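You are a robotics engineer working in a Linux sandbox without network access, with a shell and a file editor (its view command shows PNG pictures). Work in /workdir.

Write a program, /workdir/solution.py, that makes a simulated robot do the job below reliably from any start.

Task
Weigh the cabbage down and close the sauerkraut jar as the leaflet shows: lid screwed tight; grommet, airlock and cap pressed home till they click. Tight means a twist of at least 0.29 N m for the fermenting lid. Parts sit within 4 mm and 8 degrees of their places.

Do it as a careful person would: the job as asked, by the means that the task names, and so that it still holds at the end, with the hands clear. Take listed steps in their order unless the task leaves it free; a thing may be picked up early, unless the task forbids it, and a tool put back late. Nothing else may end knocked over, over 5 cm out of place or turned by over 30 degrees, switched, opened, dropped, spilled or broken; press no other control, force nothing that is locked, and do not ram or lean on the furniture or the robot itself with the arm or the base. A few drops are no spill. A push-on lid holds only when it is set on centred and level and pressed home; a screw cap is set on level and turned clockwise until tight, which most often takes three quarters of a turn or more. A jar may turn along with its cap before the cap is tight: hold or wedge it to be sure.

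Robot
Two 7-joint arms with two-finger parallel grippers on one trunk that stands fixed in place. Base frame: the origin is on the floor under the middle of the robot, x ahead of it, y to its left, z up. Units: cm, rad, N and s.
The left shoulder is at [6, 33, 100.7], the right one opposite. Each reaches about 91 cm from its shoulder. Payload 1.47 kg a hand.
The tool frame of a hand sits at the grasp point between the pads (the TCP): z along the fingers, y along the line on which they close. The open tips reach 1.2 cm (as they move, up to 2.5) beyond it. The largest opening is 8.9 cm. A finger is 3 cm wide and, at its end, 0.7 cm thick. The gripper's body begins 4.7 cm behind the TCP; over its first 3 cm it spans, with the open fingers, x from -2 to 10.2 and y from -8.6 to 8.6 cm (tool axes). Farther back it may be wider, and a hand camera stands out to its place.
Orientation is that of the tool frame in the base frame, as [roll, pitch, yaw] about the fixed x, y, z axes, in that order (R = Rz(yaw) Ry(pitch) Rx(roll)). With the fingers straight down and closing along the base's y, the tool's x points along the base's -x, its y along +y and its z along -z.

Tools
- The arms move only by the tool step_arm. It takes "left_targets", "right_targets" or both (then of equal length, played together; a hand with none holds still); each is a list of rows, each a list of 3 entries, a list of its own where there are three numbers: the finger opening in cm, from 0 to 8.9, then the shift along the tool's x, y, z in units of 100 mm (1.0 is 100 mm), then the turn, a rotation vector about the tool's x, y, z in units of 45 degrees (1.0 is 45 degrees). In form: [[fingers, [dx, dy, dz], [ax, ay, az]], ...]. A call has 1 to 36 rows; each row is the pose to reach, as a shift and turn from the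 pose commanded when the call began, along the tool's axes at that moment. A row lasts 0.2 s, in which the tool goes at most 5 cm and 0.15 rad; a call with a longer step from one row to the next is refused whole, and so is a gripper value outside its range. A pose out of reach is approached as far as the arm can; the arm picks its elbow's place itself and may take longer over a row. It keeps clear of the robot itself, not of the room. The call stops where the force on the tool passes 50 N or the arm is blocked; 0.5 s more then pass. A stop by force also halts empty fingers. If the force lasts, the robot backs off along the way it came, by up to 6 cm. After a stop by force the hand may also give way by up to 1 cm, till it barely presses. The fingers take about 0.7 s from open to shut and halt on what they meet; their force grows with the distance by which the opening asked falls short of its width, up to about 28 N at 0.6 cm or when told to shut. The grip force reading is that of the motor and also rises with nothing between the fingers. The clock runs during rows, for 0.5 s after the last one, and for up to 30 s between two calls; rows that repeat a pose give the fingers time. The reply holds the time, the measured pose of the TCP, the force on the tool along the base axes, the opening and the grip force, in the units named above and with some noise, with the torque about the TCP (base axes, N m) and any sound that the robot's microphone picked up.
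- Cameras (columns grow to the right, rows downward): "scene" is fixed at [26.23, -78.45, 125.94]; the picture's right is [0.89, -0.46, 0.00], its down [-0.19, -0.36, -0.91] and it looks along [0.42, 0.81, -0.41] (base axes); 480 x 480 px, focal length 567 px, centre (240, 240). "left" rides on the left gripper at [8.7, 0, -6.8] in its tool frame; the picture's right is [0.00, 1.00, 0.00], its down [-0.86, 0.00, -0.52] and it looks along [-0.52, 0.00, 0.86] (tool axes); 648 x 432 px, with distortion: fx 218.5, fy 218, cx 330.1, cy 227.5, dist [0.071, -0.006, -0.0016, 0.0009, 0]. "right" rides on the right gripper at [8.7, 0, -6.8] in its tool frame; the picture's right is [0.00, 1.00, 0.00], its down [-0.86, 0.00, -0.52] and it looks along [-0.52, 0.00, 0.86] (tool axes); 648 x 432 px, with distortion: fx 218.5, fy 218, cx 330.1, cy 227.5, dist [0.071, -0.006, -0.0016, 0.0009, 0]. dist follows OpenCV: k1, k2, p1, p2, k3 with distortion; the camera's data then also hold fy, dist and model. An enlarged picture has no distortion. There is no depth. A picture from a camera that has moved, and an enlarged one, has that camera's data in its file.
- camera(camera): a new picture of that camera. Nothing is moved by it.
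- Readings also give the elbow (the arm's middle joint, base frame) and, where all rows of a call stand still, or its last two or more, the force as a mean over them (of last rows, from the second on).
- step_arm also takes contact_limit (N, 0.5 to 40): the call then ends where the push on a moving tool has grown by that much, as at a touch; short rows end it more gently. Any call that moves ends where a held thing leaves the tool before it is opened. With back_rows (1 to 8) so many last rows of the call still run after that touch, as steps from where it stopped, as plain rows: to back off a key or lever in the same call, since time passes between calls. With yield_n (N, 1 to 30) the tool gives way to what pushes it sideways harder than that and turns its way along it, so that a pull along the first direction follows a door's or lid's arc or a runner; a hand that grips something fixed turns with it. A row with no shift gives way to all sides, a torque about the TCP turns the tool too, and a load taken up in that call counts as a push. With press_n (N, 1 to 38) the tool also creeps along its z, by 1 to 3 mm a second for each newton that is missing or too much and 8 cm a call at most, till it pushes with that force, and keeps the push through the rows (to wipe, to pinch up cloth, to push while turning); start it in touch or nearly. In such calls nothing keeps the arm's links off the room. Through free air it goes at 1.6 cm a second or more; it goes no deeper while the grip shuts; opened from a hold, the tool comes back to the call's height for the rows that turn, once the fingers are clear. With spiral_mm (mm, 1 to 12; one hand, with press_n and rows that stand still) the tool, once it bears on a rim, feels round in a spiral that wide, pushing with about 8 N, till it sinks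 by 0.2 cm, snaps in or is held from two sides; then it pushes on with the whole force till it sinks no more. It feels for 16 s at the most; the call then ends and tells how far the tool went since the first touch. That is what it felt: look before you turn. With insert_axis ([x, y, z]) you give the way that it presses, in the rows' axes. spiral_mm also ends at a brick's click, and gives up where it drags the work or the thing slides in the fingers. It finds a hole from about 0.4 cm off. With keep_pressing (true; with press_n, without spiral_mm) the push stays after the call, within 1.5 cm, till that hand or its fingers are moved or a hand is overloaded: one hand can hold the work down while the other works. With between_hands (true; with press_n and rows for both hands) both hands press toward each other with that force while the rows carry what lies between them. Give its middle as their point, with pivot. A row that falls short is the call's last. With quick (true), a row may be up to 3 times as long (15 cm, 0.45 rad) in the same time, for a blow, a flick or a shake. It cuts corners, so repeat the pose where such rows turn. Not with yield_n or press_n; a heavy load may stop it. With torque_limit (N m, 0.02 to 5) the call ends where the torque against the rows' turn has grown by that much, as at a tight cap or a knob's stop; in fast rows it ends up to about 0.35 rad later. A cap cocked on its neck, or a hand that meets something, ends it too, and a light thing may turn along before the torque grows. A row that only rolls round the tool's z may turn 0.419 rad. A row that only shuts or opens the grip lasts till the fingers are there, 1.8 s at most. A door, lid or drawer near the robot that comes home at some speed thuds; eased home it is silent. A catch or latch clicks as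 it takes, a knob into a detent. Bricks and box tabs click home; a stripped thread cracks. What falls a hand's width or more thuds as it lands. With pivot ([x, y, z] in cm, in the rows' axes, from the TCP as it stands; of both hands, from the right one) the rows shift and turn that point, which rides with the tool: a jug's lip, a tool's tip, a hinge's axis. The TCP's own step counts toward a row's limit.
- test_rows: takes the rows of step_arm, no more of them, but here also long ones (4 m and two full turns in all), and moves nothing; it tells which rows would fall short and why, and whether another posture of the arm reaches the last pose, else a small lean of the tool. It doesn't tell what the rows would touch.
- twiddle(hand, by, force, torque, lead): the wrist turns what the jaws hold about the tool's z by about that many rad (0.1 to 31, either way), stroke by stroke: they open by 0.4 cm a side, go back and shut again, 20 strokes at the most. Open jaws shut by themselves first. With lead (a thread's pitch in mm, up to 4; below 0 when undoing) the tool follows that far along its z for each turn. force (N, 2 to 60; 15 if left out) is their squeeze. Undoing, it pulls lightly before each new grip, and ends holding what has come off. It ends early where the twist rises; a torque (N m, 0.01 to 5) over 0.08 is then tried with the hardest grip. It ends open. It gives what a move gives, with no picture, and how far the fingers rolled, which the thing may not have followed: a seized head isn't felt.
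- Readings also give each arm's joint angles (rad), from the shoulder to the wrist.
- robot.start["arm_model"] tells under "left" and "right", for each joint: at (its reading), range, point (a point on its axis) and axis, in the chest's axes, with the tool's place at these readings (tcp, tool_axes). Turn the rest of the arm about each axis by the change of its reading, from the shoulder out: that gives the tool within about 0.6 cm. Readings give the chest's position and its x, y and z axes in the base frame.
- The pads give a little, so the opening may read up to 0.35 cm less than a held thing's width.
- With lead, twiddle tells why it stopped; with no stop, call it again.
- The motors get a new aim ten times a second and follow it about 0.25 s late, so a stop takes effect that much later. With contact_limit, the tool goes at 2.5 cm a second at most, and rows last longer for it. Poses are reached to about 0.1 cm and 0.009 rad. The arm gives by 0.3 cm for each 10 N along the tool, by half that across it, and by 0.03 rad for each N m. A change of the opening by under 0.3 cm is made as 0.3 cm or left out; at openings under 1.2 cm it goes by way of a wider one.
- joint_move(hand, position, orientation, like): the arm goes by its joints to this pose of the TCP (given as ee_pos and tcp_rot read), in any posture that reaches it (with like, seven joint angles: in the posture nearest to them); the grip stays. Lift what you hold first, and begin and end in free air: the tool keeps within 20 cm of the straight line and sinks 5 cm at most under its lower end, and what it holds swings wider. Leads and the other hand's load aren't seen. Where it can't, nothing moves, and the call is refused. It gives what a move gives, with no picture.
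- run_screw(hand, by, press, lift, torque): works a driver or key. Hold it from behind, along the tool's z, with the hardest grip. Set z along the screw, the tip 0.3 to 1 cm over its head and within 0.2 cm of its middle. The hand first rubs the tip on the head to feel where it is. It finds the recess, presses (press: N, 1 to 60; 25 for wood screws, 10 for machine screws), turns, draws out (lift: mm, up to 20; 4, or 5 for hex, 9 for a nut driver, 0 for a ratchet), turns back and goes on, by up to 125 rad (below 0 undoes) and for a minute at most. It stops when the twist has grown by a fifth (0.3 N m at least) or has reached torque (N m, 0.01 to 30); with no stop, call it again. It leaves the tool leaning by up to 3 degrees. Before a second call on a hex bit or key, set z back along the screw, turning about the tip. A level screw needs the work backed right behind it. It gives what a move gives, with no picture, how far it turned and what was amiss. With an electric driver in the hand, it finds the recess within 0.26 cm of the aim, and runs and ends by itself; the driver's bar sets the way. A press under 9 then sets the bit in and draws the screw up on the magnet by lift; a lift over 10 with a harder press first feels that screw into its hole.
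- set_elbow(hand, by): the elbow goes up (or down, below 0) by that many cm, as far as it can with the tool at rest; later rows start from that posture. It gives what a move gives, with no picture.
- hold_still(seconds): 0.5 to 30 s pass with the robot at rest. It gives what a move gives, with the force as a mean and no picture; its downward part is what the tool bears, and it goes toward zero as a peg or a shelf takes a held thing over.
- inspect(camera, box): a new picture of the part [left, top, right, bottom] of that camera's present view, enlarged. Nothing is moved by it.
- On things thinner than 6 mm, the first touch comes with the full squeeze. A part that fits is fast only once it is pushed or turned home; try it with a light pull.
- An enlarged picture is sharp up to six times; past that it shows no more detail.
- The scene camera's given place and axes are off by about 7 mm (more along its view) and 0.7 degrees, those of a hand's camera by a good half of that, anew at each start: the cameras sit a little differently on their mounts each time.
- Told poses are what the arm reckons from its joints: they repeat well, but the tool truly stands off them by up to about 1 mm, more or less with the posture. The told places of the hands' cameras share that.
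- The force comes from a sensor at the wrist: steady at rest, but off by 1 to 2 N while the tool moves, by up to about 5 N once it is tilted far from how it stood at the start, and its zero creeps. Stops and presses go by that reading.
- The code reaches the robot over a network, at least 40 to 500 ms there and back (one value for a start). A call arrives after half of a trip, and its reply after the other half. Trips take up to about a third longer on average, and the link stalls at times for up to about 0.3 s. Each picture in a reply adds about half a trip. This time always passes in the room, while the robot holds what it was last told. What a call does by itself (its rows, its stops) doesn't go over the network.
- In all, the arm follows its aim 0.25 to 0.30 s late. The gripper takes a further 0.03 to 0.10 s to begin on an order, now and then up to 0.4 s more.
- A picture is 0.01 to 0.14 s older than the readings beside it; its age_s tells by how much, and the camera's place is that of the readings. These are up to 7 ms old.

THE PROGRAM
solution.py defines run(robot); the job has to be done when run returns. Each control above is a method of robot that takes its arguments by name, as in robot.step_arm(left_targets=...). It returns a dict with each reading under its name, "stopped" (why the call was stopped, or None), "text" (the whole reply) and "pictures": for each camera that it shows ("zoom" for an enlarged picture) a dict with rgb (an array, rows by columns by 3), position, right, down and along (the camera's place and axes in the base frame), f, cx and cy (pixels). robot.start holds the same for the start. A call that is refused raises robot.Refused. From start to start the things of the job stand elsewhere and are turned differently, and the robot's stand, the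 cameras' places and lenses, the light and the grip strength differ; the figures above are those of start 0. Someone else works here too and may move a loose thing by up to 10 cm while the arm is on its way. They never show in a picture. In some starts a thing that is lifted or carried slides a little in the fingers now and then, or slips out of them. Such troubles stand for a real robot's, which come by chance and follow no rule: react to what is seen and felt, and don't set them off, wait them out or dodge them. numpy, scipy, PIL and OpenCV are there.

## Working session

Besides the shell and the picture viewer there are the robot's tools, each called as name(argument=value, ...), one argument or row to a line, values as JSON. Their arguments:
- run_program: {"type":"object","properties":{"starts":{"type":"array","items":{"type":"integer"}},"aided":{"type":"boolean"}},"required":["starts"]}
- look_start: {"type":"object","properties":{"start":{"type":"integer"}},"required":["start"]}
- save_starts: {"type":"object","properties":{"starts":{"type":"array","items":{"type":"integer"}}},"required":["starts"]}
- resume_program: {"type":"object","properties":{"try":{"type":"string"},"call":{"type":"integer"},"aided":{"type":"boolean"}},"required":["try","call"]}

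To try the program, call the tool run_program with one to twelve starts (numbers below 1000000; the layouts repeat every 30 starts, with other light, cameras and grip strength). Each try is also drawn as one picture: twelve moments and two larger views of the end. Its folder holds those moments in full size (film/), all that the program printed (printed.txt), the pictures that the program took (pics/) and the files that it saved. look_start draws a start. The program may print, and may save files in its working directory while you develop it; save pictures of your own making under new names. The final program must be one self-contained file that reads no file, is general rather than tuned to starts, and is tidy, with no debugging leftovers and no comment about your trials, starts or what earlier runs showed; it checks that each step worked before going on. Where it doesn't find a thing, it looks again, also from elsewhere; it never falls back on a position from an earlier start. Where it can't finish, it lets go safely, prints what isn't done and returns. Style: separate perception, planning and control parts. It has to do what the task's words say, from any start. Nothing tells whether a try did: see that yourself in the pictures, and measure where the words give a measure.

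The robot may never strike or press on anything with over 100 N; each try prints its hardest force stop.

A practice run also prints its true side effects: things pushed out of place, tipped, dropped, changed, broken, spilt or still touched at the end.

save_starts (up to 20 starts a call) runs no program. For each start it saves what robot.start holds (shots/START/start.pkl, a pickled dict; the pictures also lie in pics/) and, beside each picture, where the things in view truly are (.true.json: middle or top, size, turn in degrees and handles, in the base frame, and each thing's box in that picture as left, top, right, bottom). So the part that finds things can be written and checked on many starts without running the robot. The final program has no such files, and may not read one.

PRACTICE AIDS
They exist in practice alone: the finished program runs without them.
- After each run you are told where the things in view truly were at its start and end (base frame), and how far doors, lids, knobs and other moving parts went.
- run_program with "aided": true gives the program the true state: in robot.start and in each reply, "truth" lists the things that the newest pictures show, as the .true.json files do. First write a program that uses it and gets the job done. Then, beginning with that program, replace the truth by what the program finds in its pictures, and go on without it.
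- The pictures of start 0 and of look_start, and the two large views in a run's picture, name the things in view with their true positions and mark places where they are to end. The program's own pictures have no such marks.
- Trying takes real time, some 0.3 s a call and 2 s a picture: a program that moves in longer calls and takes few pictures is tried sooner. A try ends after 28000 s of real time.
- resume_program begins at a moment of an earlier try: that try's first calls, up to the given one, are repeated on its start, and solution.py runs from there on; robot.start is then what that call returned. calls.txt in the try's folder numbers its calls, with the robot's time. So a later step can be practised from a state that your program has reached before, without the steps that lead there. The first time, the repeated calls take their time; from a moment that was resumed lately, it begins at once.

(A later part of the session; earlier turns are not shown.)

```bash
cd /workdir; cat src/d_plan.py src/e_control.py
```

```text
# ======================================================================================
# Planning
# ======================================================================================

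class Reach:
    """How far an arm gets, from the lengths of its links."""

    def __init__(self, start, side):
        model = start["arm_model"][side]
        chest = Pose(np.array(start["chest position"], float), np.array(start["chest axes"], float).T)
        shoulder, elbow, wrist = np.array(model["point"], float)[[0, 3, 4]]
        behind = np.array(model["tool_axes"]) @ (wrist - model["tcp"])
        self.shoulder = chest.carry(shoulder)
        self.length = np.linalg.norm(elbow - shoulder) + np.linalg.norm(wrist - elbow)
        self.wrist_aside, self.wrist_along = np.hypot(*behind[:2]), behind[2]

    def spare(self, pose):
        """The length of arm that is left over with the tool at this pose."""
        x, y, z = pose.inverse().carry(self.shoulder)
        return self.length - np.hypot(np.hypot(x, y) - self.wrist_aside, z - self.wrist_along)

    def outward(self, place):
        return bearing(place - self.shoulder)


STANDING = 12 * DEG   # a thing that leans more has fallen over


def tubes_of(thing, pose):
    if pose.tilt > STANDING:
        return [(*thing.middle(pose)[:2], 0, thing.extent, pose.carry(TUMBLED[thing].surface)[:, 2].max())]
    return [(*pose.carry([x, y, 0])[:2], inner, outer, pose.place[2] + top) for x, y, inner, outer, top in thing.lumps]


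def beside(points, tubes):
    """Level distances of the points from the tubes' walls."""
    distance = apart(points[:, None, :2], tubes[:, :2])
    return np.maximum(distance - tubes[:, 3], np.where(tubes[:, 2] > 0, tubes[:, 2] - distance, -np.inf))


def room(tool, opening, tubes):
    """The least distance between the hand and the tubes."""
    points = tool.carry(hand_points(opening))
    return np.maximum(beside(points, tubes), points[:, 2:] - tubes[:, 4]).min()


def grip_pose(grip, place, heading, lean, side):
    axes = tool_axes(heading, lean)
    corner = place + UP * grip.height - 0.1 * direction(heading) + side * grip.aside * axes[:, 1]
    return Pose(corner - axes @ [-1.5 * min(1, lean / LEAN), 0, tip_length(grip.width)], axes)


HEADING_STEP = 10 * DEG
HEADINGS = np.arange(-17, 18) * HEADING_STEP
LEAST_SPARE = 0.9


def merit(reach, tool, opening, tubes, least_room):
    """How good a pose of the hand is; minus infinity where it cannot be taken."""
    spare = min(reach.spare(tool), reach.spare(tool.shifted(3 * UP)))
    twist = abs(wrap(heading_of(tool) - reach.outward(tool.place)))
    if spare < LEAST_SPARE or twist > 130 * DEG:
        return -np.inf
    free = room(tool, opening, tubes)
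    if free < least_room:
        return -np.inf
    return 2 * min(free, 0.4) + min(free, 1.5) + 0.25 * min(spare, 4) - 0.3 * twist


@dataclass
class Transfer:
    """Take a part with the tool at `grasp` and put it at `goal` with the hand at `heading`."""
    merit: float
    grasp: Pose
    opening: float
    goal: Pose
    heading: float


def put_merits(reach, grip, goal, lean, side, tubes, drop):
    """For each heading, how well a part can be let go at most `drop` over the goal."""
    return np.array([merit(reach, grip_pose(grip, goal.place + drop * UP, heading, lean, side), grip.width + 0.4, tubes, -0.02)
                     for heading in HEADINGS])


def plan_transfer(reach, thing, pose, goal, tubes, drop, shunned=()):
    """The best way to take the thing from its pose and put it at the goal, or None."""
    grip, best = thing.grip, None
    headings = HEADINGS if thing.round else wrap(HEADINGS - goal.yaw + pose.yaw)
    turning = (1.0 if thing.round else 1e6) * np.abs(HEADINGS - HEADINGS[:, None])
    ways = [(grip.opening, 0.0), (grip.width + 0.9, 0.0), (grip.width + 0.7, 0.25)]
    for (rank, lean), side in product(enumerate(grip.leans), (1, -1) if grip.aside else (1,)):
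        puts = put_merits(reach, grip, goal, lean, side, tubes, drop)
        for way, (opening, higher) in enumerate(ways if np.isfinite(puts.max()) else ()):
            grasps = [grip_pose(grip, pose.place + higher * UP, heading, lean, side) for heading in headings]
            takes = np.array([merit(reach, grasp, opening, tubes, 0.04) for grasp in grasps])
            takes -= sum(2 * np.exp(-(wrap(headings - other) / 0.4) ** 2) for other in shunned)
            totals = takes[:, None] + puts - turning - 0.8 * rank - 1.5 * way
            take, put = np.unravel_index(np.argmax(totals), totals.shape)
            if totals[take, put] > (best.merit if best else -100):
                best = Transfer(totals[take, put], grasps[take], opening, goal, HEADINGS[put])
    return best


def free_spots(board, radius, tubes):
    """Places on the board with room for a thing of that radius and the fingers, roomiest first and well apart."""
    outline = cv2.convexHull(board[:, :2].astype(np.float32))
    inside = np.array([cv2.pointPolygonTest(outline, (float(x), float(y)), True) for x, y, _ in board])
    free = np.minimum(beside(board, tubes * [1, 1, 0, 1, 1]).min(1) - 1.0, inside) - radius
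    spots = []
    for k in np.argsort(-free):
        if free[k] > 0.2 and all(apart(board[k], other) > 5 for other in spots):
            spots.append(board[k])
    return spots


def plan_relay(reach, thing, pose, goal, tubes, drop, spots):
    """A transfer to a free spot from which the thing can then go to its goal, or gets nearer to that."""
    grip, best = thing.grip, None
    turns = HEADINGS - HEADINGS[:, None]

    def merits(place, lean):
        return np.array([merit(reach, grip_pose(grip, place, h, lean, 1), grip.opening, tubes, 0.2) for h in HEADINGS])

    puts = {lean: put_merits(reach, grip, goal, lean, 1, tubes, drop) for lean in grip.leans}
    picks = {lean: merits(pose.place, lean) for lean in (12 * DEG, 22 * DEG, LEAN, 45 * DEG)}
    for spot in sorted(spots, key=lambda place: apart(place, reach.shoulder))[:8]:
        onward = np.max([merits(spot, lean)[:, None] + put for lean, put in puts.items()], axis=0)
        left = np.abs(wrap(goal.yaw - pose.yaw - np.arange(36)[:, None, None] * HEADING_STEP - turns)) * (not thing.round)
        later = (onward - 6 * np.maximum(0, left - HEADING_STEP / 2)).max(axis=(1, 2))
        for lean, first in picks.items():
            totals = first[:, None] + merits(spot, lean) - 0.02 * apart(spot, pose.place)
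            totals += later[np.round(turns / HEADING_STEP).astype(int) % 36]
            take, put = np.unravel_index(np.argmax(totals), totals.shape)
            if totals[take, put] > (best.merit if best else -100):
                best = Transfer(totals[take, put], grip_pose(grip, pose.place, HEADINGS[take], lean, 1),
                                grip.opening, upright(spot, pose.yaw + turns[take, put]), HEADINGS[put])
    return best


def plan_fetch(reach, thing, pose, seat, tubes, board, shunned=()):
    """The next transfer toward the seat, by a grip that follows the part as far down as may be; or None."""
    drops = [drop for drop in (0.3, 0.6, 1.2, 2.4) if any(
        np.isfinite(put_merits(reach, thing.grip, seat, lean, 1, tubes, drop).max()) for lean in thing.grip.leans)]
    for drop in drops[:2]:
        transfer = (plan_transfer(reach, thing, pose, seat, tubes, drop, shunned)
                    or plan_relay(reach, thing, pose, seat, tubes, drop, free_spots(board, thing.radius, tubes)))
        if transfer:
            return transfer
    return None


STEEPEST = 65 * DEG
APPROACH = 4.0        # the length of the straight way to and from a fallen part
# Where on the pads the middle of a grip may lie, across and from the tip; the surest first.
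PAD_SPOTS = sorted(product((0, 0.6, -0.6, 1.0, -1.0, 1.3, -1.3), (1.1, 0.7, 0.4, 0.2)),
                   key=lambda spot: -min(1.5 - abs(spot[0]), spot[1]))


@dataclass
class Tipping:
    """Take a fallen part with the tool at `grasp`, and let it go with the tool at `put`, to land at `spot`."""
    merit: float
    grip: Grip
    grasp: Pose
    put: Pose = None
    spot: np.ndarray = None


def clear_of(tool, grip, points, floor):
    """Whether the hand, open and nearly shut, is off the floor and off the points."""
    local = tool.inverse().carry(points)[:, None]
    for opening in (round(grip.width + 0.5, 1), grip.opening):
        boxes = np.sort(np.concatenate([finger_boxes(opening), BODY_BOXES]), axis=1)
        if (tool.carry(hand_points(opening))[:, 2].min() < floor + 0.2
                or np.all((local > boxes[:, 0]) & (local < boxes[:, 1]), axis=-1).any()):
            return False
    return True


def tipping_grasps(reach, thing, pose, tubes, floor):
    """Grasps that close along a level line, across the thing's axis or on its two ends, with their leans."""
    tumble = TUMBLED[thing]
    surface, along = pose.carry(tumble.surface), bearing(pose.up) + np.array([0, np.pi])
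    holds = list(product(HEADINGS[::3] if pose.tilt > 176 * DEG else wrap(along), tumble.handles))
    if abs(pose.up[2]) < 0.15:
        holds += product(wrap(along + np.pi / 2), [(UP * thing.height / 2, thing.height)])
    for (heading, (point, width)), lean in product(holds, np.linspace(-STEEPEST, STEEPEST, 27)):
        axes = tool_axes(heading, lean)
        grip = Grip(width, min(width + 1.7, WIDE_OPEN), max(0.0, width - 0.7), point[2])
        for aside in {point[1], -point[1]}:
            middle = pose.carry(point * [1, 0, 1]) + aside * axes[:, 1]
            for across, depth in PAD_SPOTS if reach.spare(Pose(middle, axes)) > 0 else ():
                tool = Pose(middle - axes @ [across, 0, tip_length(width) - depth], axes)
                if clear_of(tool, grip, surface, floor):
                    worth = min(merit(reach, each, grip.opening, tubes, 0.1)
                                for each in (tool, tool.shifted(-APPROACH * axes[:, 2])))
                    if worth > -np.inf:
                        yield Tipping(worth + 3 * min(1.5 - abs(across), depth, 0.7), grip, tool), lean
                    break


def tipping_turns(thing, pose, grasps, tilt):
    """Ways to tip the thing to that tilt, best first: the plan with its put at the origin, and the hold."""
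    turns = []
    for (plan, lean), sense in product(grasps, (1, -1) if tilt < pose.tilt else (1,)):
        held, put_lean = plan.grasp.inverse() @ pose, lean + sense * (pose.tilt - tilt)
        tool = Pose(np.zeros(3), tool_axes(0.0, put_lean))
        part = tool @ held
        lowest = lowest_point(thing, part)
        drop = max(0.0, lowest + 0.2 - tool.carry(hand_points(round(plan.grip.width, 1)))[:, 2].min())
        if abs(put_lean) <= STEEPEST and part.tilt < tilt + 8 * DEG and drop < max(1.2, 0.8 * thing.radius):
            sway = thing.radius * (1 - np.cos(tilt)) + thing.height / 2 * np.sin(tilt)
            landing = thing.middle(part) - direction(bearing(part.up)) * sway * (tilt <= TUMBLED[thing].steady)
            turns.append((replace(plan, merit=plan.merit - 2 * tilt - 3 * drop - 0.5 * (lean ** 2 + put_lean ** 2),
                                  put=tool.shifted([-landing[0], -landing[1], drop - lowest])), held))
    return sorted(turns, key=lambda each: -each[0].merit)


def tipping_puts(reach, turns, spots, tubes):
    """Those turns at the spots and headings that the hand can take: the plan, and the part's pose when let go."""
    found = []
    for plan, held in turns[:300]:
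        for spot, heading in product(spots, HEADINGS[::2]):
            put = upright(spot, heading) @ plan.put
            worth = merit(reach, put, plan.grip.opening, tubes, 0.3)
            if worth > -np.inf:
                found.append((replace(plan, merit=plan.merit + worth, put=put, spot=spot), put @ held))
        if len(found) > 300:
            break
    return sorted(found, key=lambda each: -each[0].merit)


def plan_tipping(reach, thing, pose, tubes, floor, stands, spots=()):
    """The best way to tip a fallen thing onto its foot at a stand, else to lay it at a spot so that this can follow."""
    tumble, grasps = TUMBLED[thing], list(tipping_grasps(reach, thing, pose, tubes, floor))

    def puts(tilts, places):
        return [put for tilt in tilts for put in tipping_puts(reach, tipping_turns(thing, pose, grasps, tilt), places, tubes)]

    direct = puts(np.unique(np.linspace(0, tumble.steady, 5)), stands)
    if direct or not spots:
        return max((plan for plan, _ in direct), key=lambda plan: plan.merit, default=None)
    ways = {}
    for plan, laid in puts([pose.tilt] + [tilt for tilt in tumble.rests if 0 < tilt < pose.tilt - 20 * DEG], spots):
        promise = 4 * (laid.up[2] - laid.up @ direction(reach.outward(plan.spot))) - 0.2 * apart(plan.spot, reach.shoulder)
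        ways.setdefault((*plan.spot, *np.round(2 * laid.up)), (plan.merit + promise, plan, laid))
    ways = sorted(ways.values(), key=lambda way: -way[0])[:8]
    for _, plan, laid in ways:
        if plan_tipping(reach, thing, laid, tubes, plan.spot[2], stands):
            return plan
    return ways[0][1] if ways else None


def plan_strokes(reach, grip, axis):
    """The hand's lean, and the headings through which it can turn a knob on that axis."""
    for lean in (LEAN, 42 * DEG, 52 * DEG):
        headings = [heading for heading in reach.outward(axis) + np.arange(-50, 51, 5) * DEG
                    if reach.spare(grip_pose(grip, axis, heading, lean, 1)) > 1.3]
        if len(headings) > 6:
            return lean, headings
    raise Stuck("the lid is too far away to be turned")


def plan_route(start, goal, points, tubes, floor):
    """Tool poses from start to goal that keep the points of hand and load over the tubes."""
    first, last = heading_of(start), heading_of(goal)
    leaning = turn(-UP * first) @ start.axes
    change = turn_of(turn(-UP * last) @ goal.axes @ leaning.T)
    count = int(max(apart(start.place, goal.place) / 2, abs(last - first) / 0.1, np.linalg.norm(change) / 0.1)) + 2
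    poses = [Pose(start.place + s * (goal.place - start.place),
                  turn(UP * (first + s * (last - first))) @ turn(s * change) @ leaning) for s in np.linspace(0, 1, count)]
    heights = np.zeros(count)
    for k, pose in enumerate(poses):
        placed = pose.carry(points)
        under = np.where(beside(placed, tubes * [1, 1, 0, 1, 1]) < 2.0, tubes[:, 4], floor).max(1)
        heights[k] = max(min(start.place[2], goal.place[2]), pose.place[2] + np.max(under + 1.5 - placed[:, 2]))
    heights[0], heights[-1] = max(heights[0], start.place[2]), max(heights[-1], goal.place[2])
    order = np.arange(count)
    heights = np.max(heights - 2.0 * np.maximum(0, np.abs(order - order[:, None]) - 1), axis=1)
    return [Pose(np.array([*pose.place[:2], z]), pose.axes) for pose, z in zip(poses, heights)] + [goal]


# ======================================================================================
# Control
# ======================================================================================

STEADY_PUSHES, BRIEF_PUSHES = (9, 10, 15, 20), (26, 32, 38, 44)


class Link:
    """Passes calls to the robot and keeps the latest readings and the count of joints heard to click home."""

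    def __init__(self, robot):
        self.robot, self.start, self.Refused = robot, robot.start, robot.Refused
        self.readings = dict(robot.start)
        self.latched = 0

    def call(self, name, **arguments):
        reply = getattr(self.robot, name)(**arguments)
        self.readings.update(reply)
        for line in reply["text"].splitlines():
            if line.startswith("heard"):
                self.latched = max(0, self.latched + line.count("snap") + line.count("click") - line.count("pop"))
        return reply


class Arm:
    def __init__(self, link, side):
        self.link, self.side = link, side
        self.reach = Reach(link.start, side)
        self.aim = self.pose             # the pose last commanded
        self.order = WIDE_OPEN           # the opening last commanded
        self.load = None                 # the item in the fingers
        self.held = None                 # its pose in the tool frame
        self.grip = None                 # how it is held
        self.taken_at = None             # the tool's pose when it was taken

    def _reading(self, name):
        return np.array(self.link.readings[f"{self.side}_{name}"], float)

    @property
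    def pose(self):
        return Pose(self._reading("ee_pos"), Rotation.from_euler("xyz", self._reading("tcp_rot")).as_matrix())

    @property
    def width(self):
        return float(np.clip(self._reading("grip_width"), 0, WIDE_OPEN))

    @property
    def force(self):
        """The mean force over the last call's still rows."""
        return self._reading("mean force")

    @property
    def twist(self):
        return self._reading("wrist_torque")[2]

    @property
    def wound_up(self):
        """Whether forearm or upper arm have rolled, or the wrist is bent back, so far that the arm's reach suffers."""
        angles = self._reading("joint angles")
        return np.abs(angles[[2, 4]]).max() > 1.35 or angles[5] < -0.6

    def pinches(self, grip):
        return (self._reading("gripper_force") > 2.0
                and max(self.order + 0.06, grip.width - 0.55) < self.width < grip.width + 0.45)

    def play(self, poses, **options):
        """Run through the poses, one a row. Tells whether the robot stopped the call."""
        back = self.aim.inverse()
        rows = [[float(self.order), (back.carry(pose.place) / 10).tolist(),
                 (turn_of(back.axes @ pose.axes) / (45 * DEG)).tolist()] for pose in poses]
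        reply = self.link.call("step_arm", **{f"{self.side}_targets": rows}, **options)
        self.aim = poses[-1]
        if reply["stopped"] or "commanded pose is now" in reply["text"] or "press_n" in options:
            self.aim = self.pose
        if self.load and ("left the tool" in reply["text"] or not self.pinches(self.grip)):
            raise Setback(f"the {self.load.thing.name} slipped out of the fingers")
        return bool(reply["stopped"])

    def move(self, *waypoints, step=3.0, swing=0.12, rest=0, **options):
        """Go through the waypoints in rows no longer than step and swing. Tells whether it was stopped."""
        poses, last = [], self.aim
        for pose in waypoints:
            shift, change = pose.place - last.place, turn_of(pose.axes @ last.axes.T)
            count = int(max(np.linalg.norm(shift) / step, np.linalg.norm(change) / swing)) + 1
            poses += [Pose(last.place + s * shift, turn(s * change) @ last.axes) for s in np.arange(1, count + 1) / count]
            last = pose
        poses += [last] * rest
        return any(self.play(batch, **options) for batch in np.array_split(poses, (len(poses) + 23) // 24))

    def shift(self, by, **options):
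        return self.move(self.aim.shifted(by), **options)

    def set_fingers(self, opening):
        self.order = opening
        self.move(self.aim, rest=2)

    def take(self, item, grip, opening):
        """Shut the fingers on the item; open them again if they find nothing of the right width."""
        self.set_fingers(grip.order)
        if not self.pinches(grip):
            self.set_fingers(opening)
            raise Setback(f"the fingers missed the {item.thing.name}")
        self.load, self.grip, self.taken_at = item, grip, self.aim

    def let_go(self, opening):
        self.load = self.held = None
        self.set_fingers(opening)

    def steer(self, point, goal, tolerance=0.03):
        """Correct the pose until a point of the tool frame reads at the goal.

        Each correction ends moving down, so that the joints' friction is as in the descent to come."""
        for _ in range(4):
            miss = goal - self.pose.carry(point)
            if apart(miss, 0) < tolerance and abs(miss[2]) < 0.15:
                return
            aim = self.aim.shifted(np.clip(miss, -0.6, 0.6))
            self.move(aim.shifted(0.7 * UP), aim.shifted(0.6 * UP), aim, step=0.3, rest=1)

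    def lower(self, depth, step=0.15, limit=3.0, way=-UP):
        """Go straight down, or that way, until something is touched. Gives the depth that is left."""
        goal = self.pose.place + depth * way

        def left():
            return (goal - self.pose.place) @ way

        for _ in range(3):
            free = self._reading("wrist_force")
            if not self.shift(left() * way, step=step, contact_limit=limit) or left() < 0.15:
                break
            touched = left()
            self.shift(0.2 * way, rest=2)
            if touched - left() < 0.1 or (free - self.force) @ way > 2.5:
                self.move(self.pose, step=1)
                break
        return left()

    def ease_in(self, force):
        """Push down lightly, giving way sideways, so that a chamfer can guide the part."""
        down = (self.aim.axes.T @ -UP).tolist()
        for push in (force, 1):
            self.play([self.aim] * 8, press_n=push, insert_axis=down, yield_n=1.2)

    def bearing_down(self, pose, depth):
        """The arm gives like a spring; this aim has it push straight down at the pose, neither aside nor askew."""
        outward = direction(self.reach.outward(pose.place))
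        return Pose(pose.place - depth * (UP + 0.16 * outward), turn(0.0125 * depth * np.cross(UP, outward)) @ pose.axes)

    def press_home(self):
        """Push straight down, harder and harder, until there is a click; then ease off to a light push."""
        self.move(self.aim, rest=2)
        touching, latched, unloaded = self.aim, self.link.latched, self.force
        outward = direction(self.reach.outward(touching.place))
        sideways = np.cross(UP, outward)
        depth, drift, stiffness = 0.0, np.zeros(3), 18.0

        def aim_at(depth):
            return self.bearing_down(touching, depth).shifted(depth * drift)

        for force in STEADY_PUSHES + BRIEF_PUSHES:
            push = self.force - unloaded
            deeper = depth + max(0.0, force - push[2]) / stiffness
            if force in STEADY_PUSHES:
                depth = deeper
            stopped = self.move(*[aim_at(deeper)] * (1 if deeper == depth else 4), aim_at(depth), step=1, rest=2)
            if stopped or self.link.latched > latched:
                break
            push = self.force - unloaded
            stiffness = np.clip(push[2] / max(0.1, self.pose.place[2] - self.aim.place[2]), 7, 40)
            drift += (0.03 * (push @ outward) * outward + 0.06 * (push @ sideways) * sideways) / max(1.0, depth)
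        lag = self.pose.place[2] - self.aim.place[2]
        if lag > 0.6:
            self.move(self.bearing_down(self.aim, 0.6 - lag).shifted((0.6 - lag) * drift), step=0.6, rest=1)

    def wind(self, axis, angle, sink, **options):
        """Turn the tool about an upright line, sinking as it goes. Tells whether it was stopped."""
        shares = np.linspace(0, 1, int(abs(angle) / 0.06) + 2)[1:]
        return self.move(*(self.aim.turned(UP * angle * s, axis).shifted(-UP * sink * s) for s in shares), **options)

    def resting_twist(self, count):
        twists = []
        for _ in range(count):
            self.move(self.aim, rest=1)
            twists.append(self.twist)
        return np.mean(twists)

    def wring(self, axis, idle, enough):
        """Turn clockwise in small steps while that meets resistance. Gives the highest twist read twice running."""
        twists, best = [], 0.0
        for _ in range(14):
            self.wind(axis, -1.2 * DEG, 0.0, rest=2)
            twists.append(self.twist - idle)
            best = max(best, min(twists[-2:]) if len(twists) > 1 else 0.0)
            if len(twists) > 1 and best < enough <= twists[-1]:
                self.move(self.aim, rest=2)
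                best = max(best, min(twists[-1], self.twist - idle))
            if best >= enough or (len(twists) > 4 and (best < 0.08 or max(twists[-3:]) < best - 0.05)):
                break
        return best

    def take_posture(self, pose):
        """Go to the pose with the elbow up and the wrist unflipped."""
        like = [float(self.reach.outward(pose.place)), 0.2, 0, 1.7, 0, 0.6, 0]
        for _ in range(2):
            try:
                self.link.call("joint_move", hand=self.side, position=pose.place.tolist(), like=like,
                               orientation=Rotation.from_matrix(pose.axes).as_euler("xyz").tolist())
                self.aim = self.pose
                return
            except self.link.Refused:
                self.move(Pose((self.aim.place + pose.place) / 2, self.aim.axes))
        self.move(pose)

    def park(self):
        """Draw the hand back beside its shoulder."""
        shoulder = self.reach.shoulder
        height = max(self.aim.place[2], shoulder[2] + 6)
        outside = np.array([shoulder[0] + 32, shoulder[1] + 13 * np.sign(shoulder[1]), height])
        nearer = self.aim.place + 0.15 * (outside - self.aim.place)
        self.move(Pose(np.array([*nearer[:2], height]), self.aim.axes), Pose(outside, self.aim.axes), step=4)
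```

```bash
cd /workdir; sed -n 1,340p src/f_job.py
```

```text
# ======================================================================================
# The job
# ======================================================================================

# Places over the table, from the right shoulder, where the camera goes to look for things.
LOOKOUTS = np.array([(56, 22, 14), (66, 8, 10), (60, 40, 10), (48, 2, 10), (70, 24, 8)], float)
# Heading and lean in degrees; the camera's distance, and how far ahead and aside of the part it looks.
CALIBRATION_LOOKS = [(0, 31, 25, 0, 0), (0, 10, 22, 2, 6), (60, 10, 22, 0, 0), (0, 10, 20, -2, -6),
                     (-60, 10, 22, 0, 0), (0, 22, 21, 0, 0)]
# The camera's place, outward and to the left of a part that may have fallen over.
STUDY_LOOKS = np.array([(0, 0, 0), (-3, 11, -2), (-9, 0, 0), (-3, -11, -2)], float)
ENOUGH_OUTLINE = 0.55
TIGHT_TWIST, AIMED_TWIST = 0.33, 0.42
TRIES = 8


class Job:
    def __init__(self, robot):
        self.link = Link(robot)
        self.right, self.left = Arm(self.link, "right"), Arm(self.link, "left")
        self.eyes = {arm: Eye(self.link, arm) for arm in (self.right, self.left)}
        self.items = [Item(thing) for thing in (DISC, WEIGHT, WEIGHT, RING, LID, GROMMET, CUP, BELL, CAP)]
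        self.disc, *self.weights, self.ring, self.lid, self.grommet, self.cup, self.bell, self.cap = self.items
        self.jar = Item(JAR, fitted=True)
        self.board = None
        self.racks = {}

    # ---- What is where ----

    @property
    def floor(self):
        return self.board[0, 2]

    def tubes(self, without=None):
        tubes = [(*place[:2], 0, RACK_RADIUS, self.floor + RACK_HEIGHT) for place in self.racks.values()]
        for item in self.items + [self.jar]:
            if item.pose and item is not without:
                tubes += tubes_of(item.thing, item.pose)
        return np.array(tubes, float)

    def survey(self, lookout):
        arm, eye = self.right, self.eyes[self.right]
        tool = eye.tool_for(arm.reach.shoulder + lookout, 0, 0.0)
        if self.board is None:
            arm.move(tool, rest=1)
        else:
            self.travel(arm, tool, WIDE_OPEN)
        return eye.wide()

    def notice(self, view):
        """Bring the loose parts' poses up to date from a wide view. Gives those that were seen."""
        view.balance(self.board)
        loose = [item for item in self.items if not item.fitted and not item.fallen]
        seen = []
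        for item in loose:
            if item.pose and view.sees(item.pose.carry(item.thing.spots)).mean() > 0.6:
                pose, support = locate(view, item.thing, item.pose, 0.8, loose_z=0.05)
                if support > ENOUGH_OUTLINE:
                    item.pose = pose.shifted(UP * (item.pose.place - pose.place))
                    seen.append(item)
        middle = self.board.mean(0)
        for item in loose:
            hidden = item.pose and view.sees(item.pose.carry(item.thing.spots)).mean() <= 0.6
            if item in seen or hidden:
                continue
            taken = [other.pose.place for other in self.items + [self.jar] if other.pose and other is not item]
            for height in sorted({0.0, IN_RACK.get(item.thing, 0.0)}, reverse=True):
                pose = discover(view, item.thing, grid(middle + UP * height, (26, 38, 0), 0.35), taken)
                if pose:
                    item.pose = pose
                    seen.append(item)
                    if height:
                        self.racks.setdefault(item, pose.place)
                    break
        return seen

    def get_bearings(self):
        """Clear the left arm away, calibrate the right camera, and find the board, the jar and the parts."""
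        arm, eye = self.right, self.eyes[self.right]
        self.left.park()
        arm.take_posture(eye.tool_for(arm.reach.shoulder + LOOKOUTS[0], 0, 0.0))
        for lookout in LOOKOUTS:
            view = self.survey(lookout)
            if self.board is None:
                self.find_board(view)
            if self.board is None:
                continue
            self.notice(view)
            if not self.jar.pose:
                matches = search(view, CABBAGE, grid(self.board.mean(0), (30, 40, 0), 0.5), [np.eye(3)], 0.9)
                self.jar.pose = matches[0][1] if matches and matches[0][0] > 0.3 else None
            if all(item.pose for item in self.items + [self.jar]):
                break
        if not self.jar.pose:
            raise Stuck("the jar or its lid is nowhere to be seen")
        feet = [arc(item.thing.radius, 12)[0] + [*item.pose.place[:2], self.floor]
                for item in self.items + [self.jar] if item.pose]
        self.board = area_within(np.concatenate([self.board, *feet]))
        self.calibrate(arm, self.lid)
        self.measure_jar()
        self.read_label()

    def find_board(self, view):
        """The lid's known size tells how far below the camera the board lies."""
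        places = grid(view.camera.place + [8, 0, -40], (28, 36, 15), (0.8, 0.8, 1.5))
        pale = view.sample(view.tint_map(GREEN), view.project(places[:, None] + LID.spots)).min(1)
        for score, guess in search(view, LID, places[pale > np.quantile(pale, 0.97)], [np.eye(3)], 0.8):
            pose, support = refine(view, LID, guess, slack(3.0), reach=1.0)
            if score * support > 0.5:
                self.lid.pose = pose
                self.board = board_area(view, pose.place)

    def sight(self, arm, item):
        """Where a part seems to be from several sides, as (camera pose, place)."""
        eye, sightings = self.eyes[arm], []
        for heading, lean, distance, ahead, aside in CALIBRATION_LOOKS:
            heading = arm.reach.outward(item.pose.place) + heading * DEG
            target = item.pose.place + UP * 1.5 + turn(UP * heading) @ [ahead, aside, 0]
            tools = [eye.tool_for(target, distance + farther, heading, (lean + more) * DEG)
                     for more in (0, 10, 20) for farther in (0, 5, 10)]
            tool = next((tool for tool in tools if merit(arm.reach, tool, WIDE_OPEN, self.tubes(), 3.0) > -np.inf), None)
            if tool:
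                self.travel(arm, tool, WIDE_OPEN, rest=3)
                view = eye.close_up((item.pose.place + UP, item.thing.radius + 2.5))
                pose, support = locate(view, item.thing, item.pose, 2.0, loose_z=2.0)
                pose, support = refine(view, item.thing, pose, slack(2.0))
                if support > 0.6:
                    item.pose = pose
                    sightings.append((view.camera, pose.place))
        return sightings

    def feel_board(self, arm):
        """The board's height, by a light touch at a free spot; None if that is not near the height seen."""
        tubes, probe = self.tubes(), Grip(2.0, 2.0, 2.0, 0.0)
        tools = [grip_pose(probe, spot, arm.reach.outward(spot), LEAN, 1) for spot in free_spots(self.board, 2.0, tubes)]
        if not tools:
            raise Stuck("there is no free spot on the board")
        tool = max(tools, key=lambda pose: merit(arm.reach, pose, probe.opening, tubes, 1.0))
        self.travel(arm, tool.shifted(UP * 0.8), probe.opening, rest=2)
        arm.lower(1.5, step=0.1, limit=2.0)
        height = arm.pose.carry(hand_points(round(arm.width, 1)))[:, 2].min()
        arm.shift(3 * UP)
        return height if abs(height - self.floor) < 0.6 else None

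    def calibrate(self, arm, item):
        """Find how the camera sits on its mount, and the board's height."""
        eye = self.eyes[arm]
        for _ in range(4):
            eye.error = Pose(np.zeros(3))
            sightings = self.sight(arm, item)
            if len(sightings) >= 4:
                error, place, miss = solve_mount(sightings, self.floor, 3.0)
                if miss < 0.2:
                    self.set_floor(place[2])
                    height = self.feel_board(arm)
                    if height is not None:
                        eye.error, place, _ = solve_mount(sightings, height, 0.02)
                        item.pose = Pose(place, item.pose.axes)
                        return self.set_floor(height)
            self.find(item)
        raise Stuck("the hand camera could not be calibrated")

    def set_floor(self, height):
        self.board[:, 2] = height
        for item in self.items + [self.jar]:
            if item.pose:
                item.pose.place[2] = height + (IN_RACK[item.thing] if item in self.racks else 0.0)

    def hover_over(self, arm, target, distance, heading=None):
        """Take the camera over the target, or as near to that as the arm gets."""
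        eye, outward = self.eyes[arm], arm.reach.outward(target)
        tubes = self.tubes()
        for lean in (LEAN, 40 * DEG, 50 * DEG, 60 * DEG):
            for more in (0, 3, 6, 10, 15):
                for angle in (outward if heading is None else heading, outward):
                    tool = eye.tool_for(target, distance + more, angle, lean)
                    if merit(arm.reach, tool, WIDE_OPEN, tubes, 2.0) > -np.inf:
                        return self.travel(arm, tool, WIDE_OPEN, rest=2)
        raise Setback("there is no place to look from")

    def look_at_jar(self):
        """A close view straight down on the jar and what has been put on it."""
        top = max(item.pose.place[2] + item.thing.height for item in self.items + [self.jar]
                  if item.pose and apart(item.pose.place, self.jar.pose.place) < 6.5)
        middle = np.array([*self.jar.pose.place[:2], top])
        self.hover_over(self.right, middle, 15.5)
        return self.eyes[self.right].close_up((middle, 4.0), (self.jar.pose.place + UP * JAR.height, 6.2))

    def measure_jar(self):
        for _ in range(4):
            before = self.jar.pose
            pose, support = locate(self.look_at_jar(), JAR, before, 2.5)
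            if support > 0.3:
                self.jar.pose = pose
            if support > 0.7 and apart(pose.place, before.place) < 0.4:
                return
        raise Stuck("the jar's mouth could not be made out")

    def read_label(self):
        """The weights lie to either side of the line through the label."""
        arm, eye, foot = self.right, self.eyes[self.right], self.jar.pose.place
        outward = arm.reach.outward(foot)
        for side in (0, -1, 1):
            spot = foot - 22 * direction(outward + side * 55 * DEG) + 32 * UP
            tool = eye.tool_for(spot, 0, outward, LEAN)
            if merit(arm.reach, tool, WIDE_OPEN, self.tubes(), 2.0) > -np.inf:
                self.travel(arm, tool, WIDE_OPEN, rest=1)
                angle = label_bearing(eye.close_up((foot + 4 * UP, 9.0)), foot)
                if angle is not None:
                    self.jar.pose = upright(foot, angle)
                    return
        self.jar.pose = upright(foot, outward)

    def find(self, item):
        """Look closely at a loose part, after searching for it if it is not where it was."""
        arm = self.right
        if item.pose and self.at_jar(item) and self.find_on_jar(item):
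            return
        for lookout in [None, *LOOKOUTS]:
            if lookout is not None and not self.spot(item, self.survey(lookout)):
                continue
            for _ in range(3):
                if not item.pose:
                    break
                before = item.thing.middle(item.pose)
                self.hover_over(arm, before + UP * item.thing.height / 2, 16)
                if not self.spot(item, self.eyes[arm].wide()):
                    break
                if apart(before, item.thing.middle(item.pose)) < 2.5:
                    if (not item.fallen and self.measure(item)) or self.study(item):
                        return
                    break
        raise Stuck(f"the {item.thing.name} is nowhere to be seen")

    def spot(self, item, view):
        """Look for a part in a wide view, standing or lying, on the board or on the jar. Tells whether it is there."""
        if item in self.notice(view):
            return True
        on_jar = self.jar.pose.place + UP * (SEATS[LID][1] + 1.2 if self.lid.fitted else CABBAGE.height)
        places = np.concatenate([grid(self.board.mean(0), (28, 42, 0), 0.5), grid(on_jar, (4, 4, 0), 0.5)])
        twins = [other.pose.place for other in self.items if other.thing is item.thing and other is not item and other.pose]
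        pose = discover_lying(view, item.thing, places, twins)
        if pose:
            item.pose, item.fallen = pose, True
        return bool(pose)

    def study(self, item):
        """Look at a part from above and from the sides to tell how it lies. Tells whether it was made out."""
        arm, thing = self.right, item.thing
        middle, views = thing.middle(item.pose), []
        for offset in STUDY_LOOKS:
            self.hover_over(arm, middle + turn(UP * arm.reach.outward(middle)) @ offset, 16)
            views.append(self.eyes[arm].close_up((middle, thing.extent + 2.5)))
        pose, score = study(views, thing, np.array([*middle[:2], lowest_point(thing, item.pose)]))
        if score < 0.35:
            return False
        item.fallen = pose.tilt > STANDING
        item.pose = pose if item.fallen else upright(pose.place, pose.yaw)
        if not item.fallen:
            self.hover_over(arm, pose.place + UP * thing.height, 16)
            self.measure(item)
        return True

    def at_jar(self, item):
        return apart(item.pose.place, self.jar.pose.place) < 6.5 and lowest_point(item.thing, item.pose) > self.floor + 5

    def find_on_jar(self, item):
        """Look for a loose part in the jar's mouth or on what has been fitted. Tells whether it is there."""
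        seat = self.seat_of(item)[1]
        taken = [other.pose.place for other in self.items if other.thing is item.thing and other.fitted]
        view = self.look_at_jar()
        for heights in ([0.0], np.arange(-2.0, 4.1, 1.0)):
            places = np.concatenate([grid(self.jar.pose.place * [1, 1, 0] + UP * (seat.place[2] + height), (4, 4, 0), 0.3)
                                     for height in heights])
            pose = discover(view, item.thing, places, taken)
            if pose:
                item.pose, item.fallen = pose, False
                return True
        item.pose = upright([*item.pose.place[:2], self.floor], item.pose.yaw)
        return False

    def measure(self, item):
        """Fix a loose part's pose from an enlarged view. Tells whether it showed there."""
        thing = item.thing
        view = self.eyes[self.right].close_up(ball_round(thing, item.pose))
        pose, support = locate(view, thing, item.pose, 0.6, loose_z=1.0)
        if support < 0.7:
            return False
        level = self.floor + (IN_RACK[thing] if item in self.racks and apart(pose.place, self.racks[item]) < 1.5 else 0)
        if abs(pose.place[2] - level) > 0.45:
            return False
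        item.pose = upright([*pose.place[:2], level], pose.yaw)
        return True

    # ---- Handling ----

    def travel(self, arm, goal, opening=None, rest=0):
        """Go to a pose in free air, over whatever is in the way."""
        if arm.wound_up:
            self.unwind(arm)
        if not self.go(arm, goal, opening, rest):
            self.unwind(arm)
            if not self.go(arm, goal, opening, rest):
                raise Setback("the hand did not get where it was sent")

    def go(self, arm, goal, opening=None, rest=0):
        points = hand_points(round(max(arm.width, opening or 0), 1))
        if arm.load:
            points = np.concatenate([points, arm.held.carry(TUMBLED[arm.load.thing].surface[::7])])
        route = plan_route(arm.aim, goal, points, self.tubes(without=arm.load), self.floor)
        if opening is not None and opening != arm.order:
            if route[0].place[2] > arm.aim.place[2] + 0.1 and room(arm.aim, opening, self.tubes()) < 1.0:
                arm.move(route[0])
            arm.order = opening
        arm.move(*route, step=4.0 if arm.load is None else 3.0, rest=rest)
        return np.linalg.norm(arm.pose.place - goal.place) < 1.0

    def unwind(self, arm):
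        """Take the arm back to its plain posture, high over the board."""
        outward = arm.reach.outward(arm.aim.place)
        lean = min(LEAN, np.pi - arm.aim.tilt)
        high = Pose(arm.reach.shoulder + 50 * direction(outward) + 8 * UP, tool_axes(outward, lean))
        self.go(arm, Pose(high.place, arm.aim.axes))
        arm.take_posture(high)

    def pick_up(self, arm, item, transfer):
        thing, grasp = item.thing, transfer.grasp
        grip = thing.grip
        over = thing.height - grip.height + 1.5
        self.travel(arm, grasp.shifted(UP * over), transfer.opening, rest=1)
        arm.steer(np.zeros(3), grasp.place + UP * over, tolerance=0.08)
        if arm.lower(arm.pose.place[2] - grasp.place[2], step=0.4, limit=4.0) > 0.25:
            raise Setback(f"the fingers met something on their way to the {thing.name}")
        view = self.eyes[arm].close_up(ball_round(thing, item.pose))
        guess = upright(item.pose.place, heading_of(arm.pose)) if thing.round else item.pose
        pose, support = locate(view, IN_HAND[BELL] if thing is BELL else thing, guess, 0.6, 0.02 if thing is BELL else 0.1, 0)
        if support < 0.4 or apart(pose.place, item.pose.place) > 0.3:
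            raise Setback(f"the {thing.name} is no longer between the fingers")
        arm.take(item, grip, transfer.opening)
```

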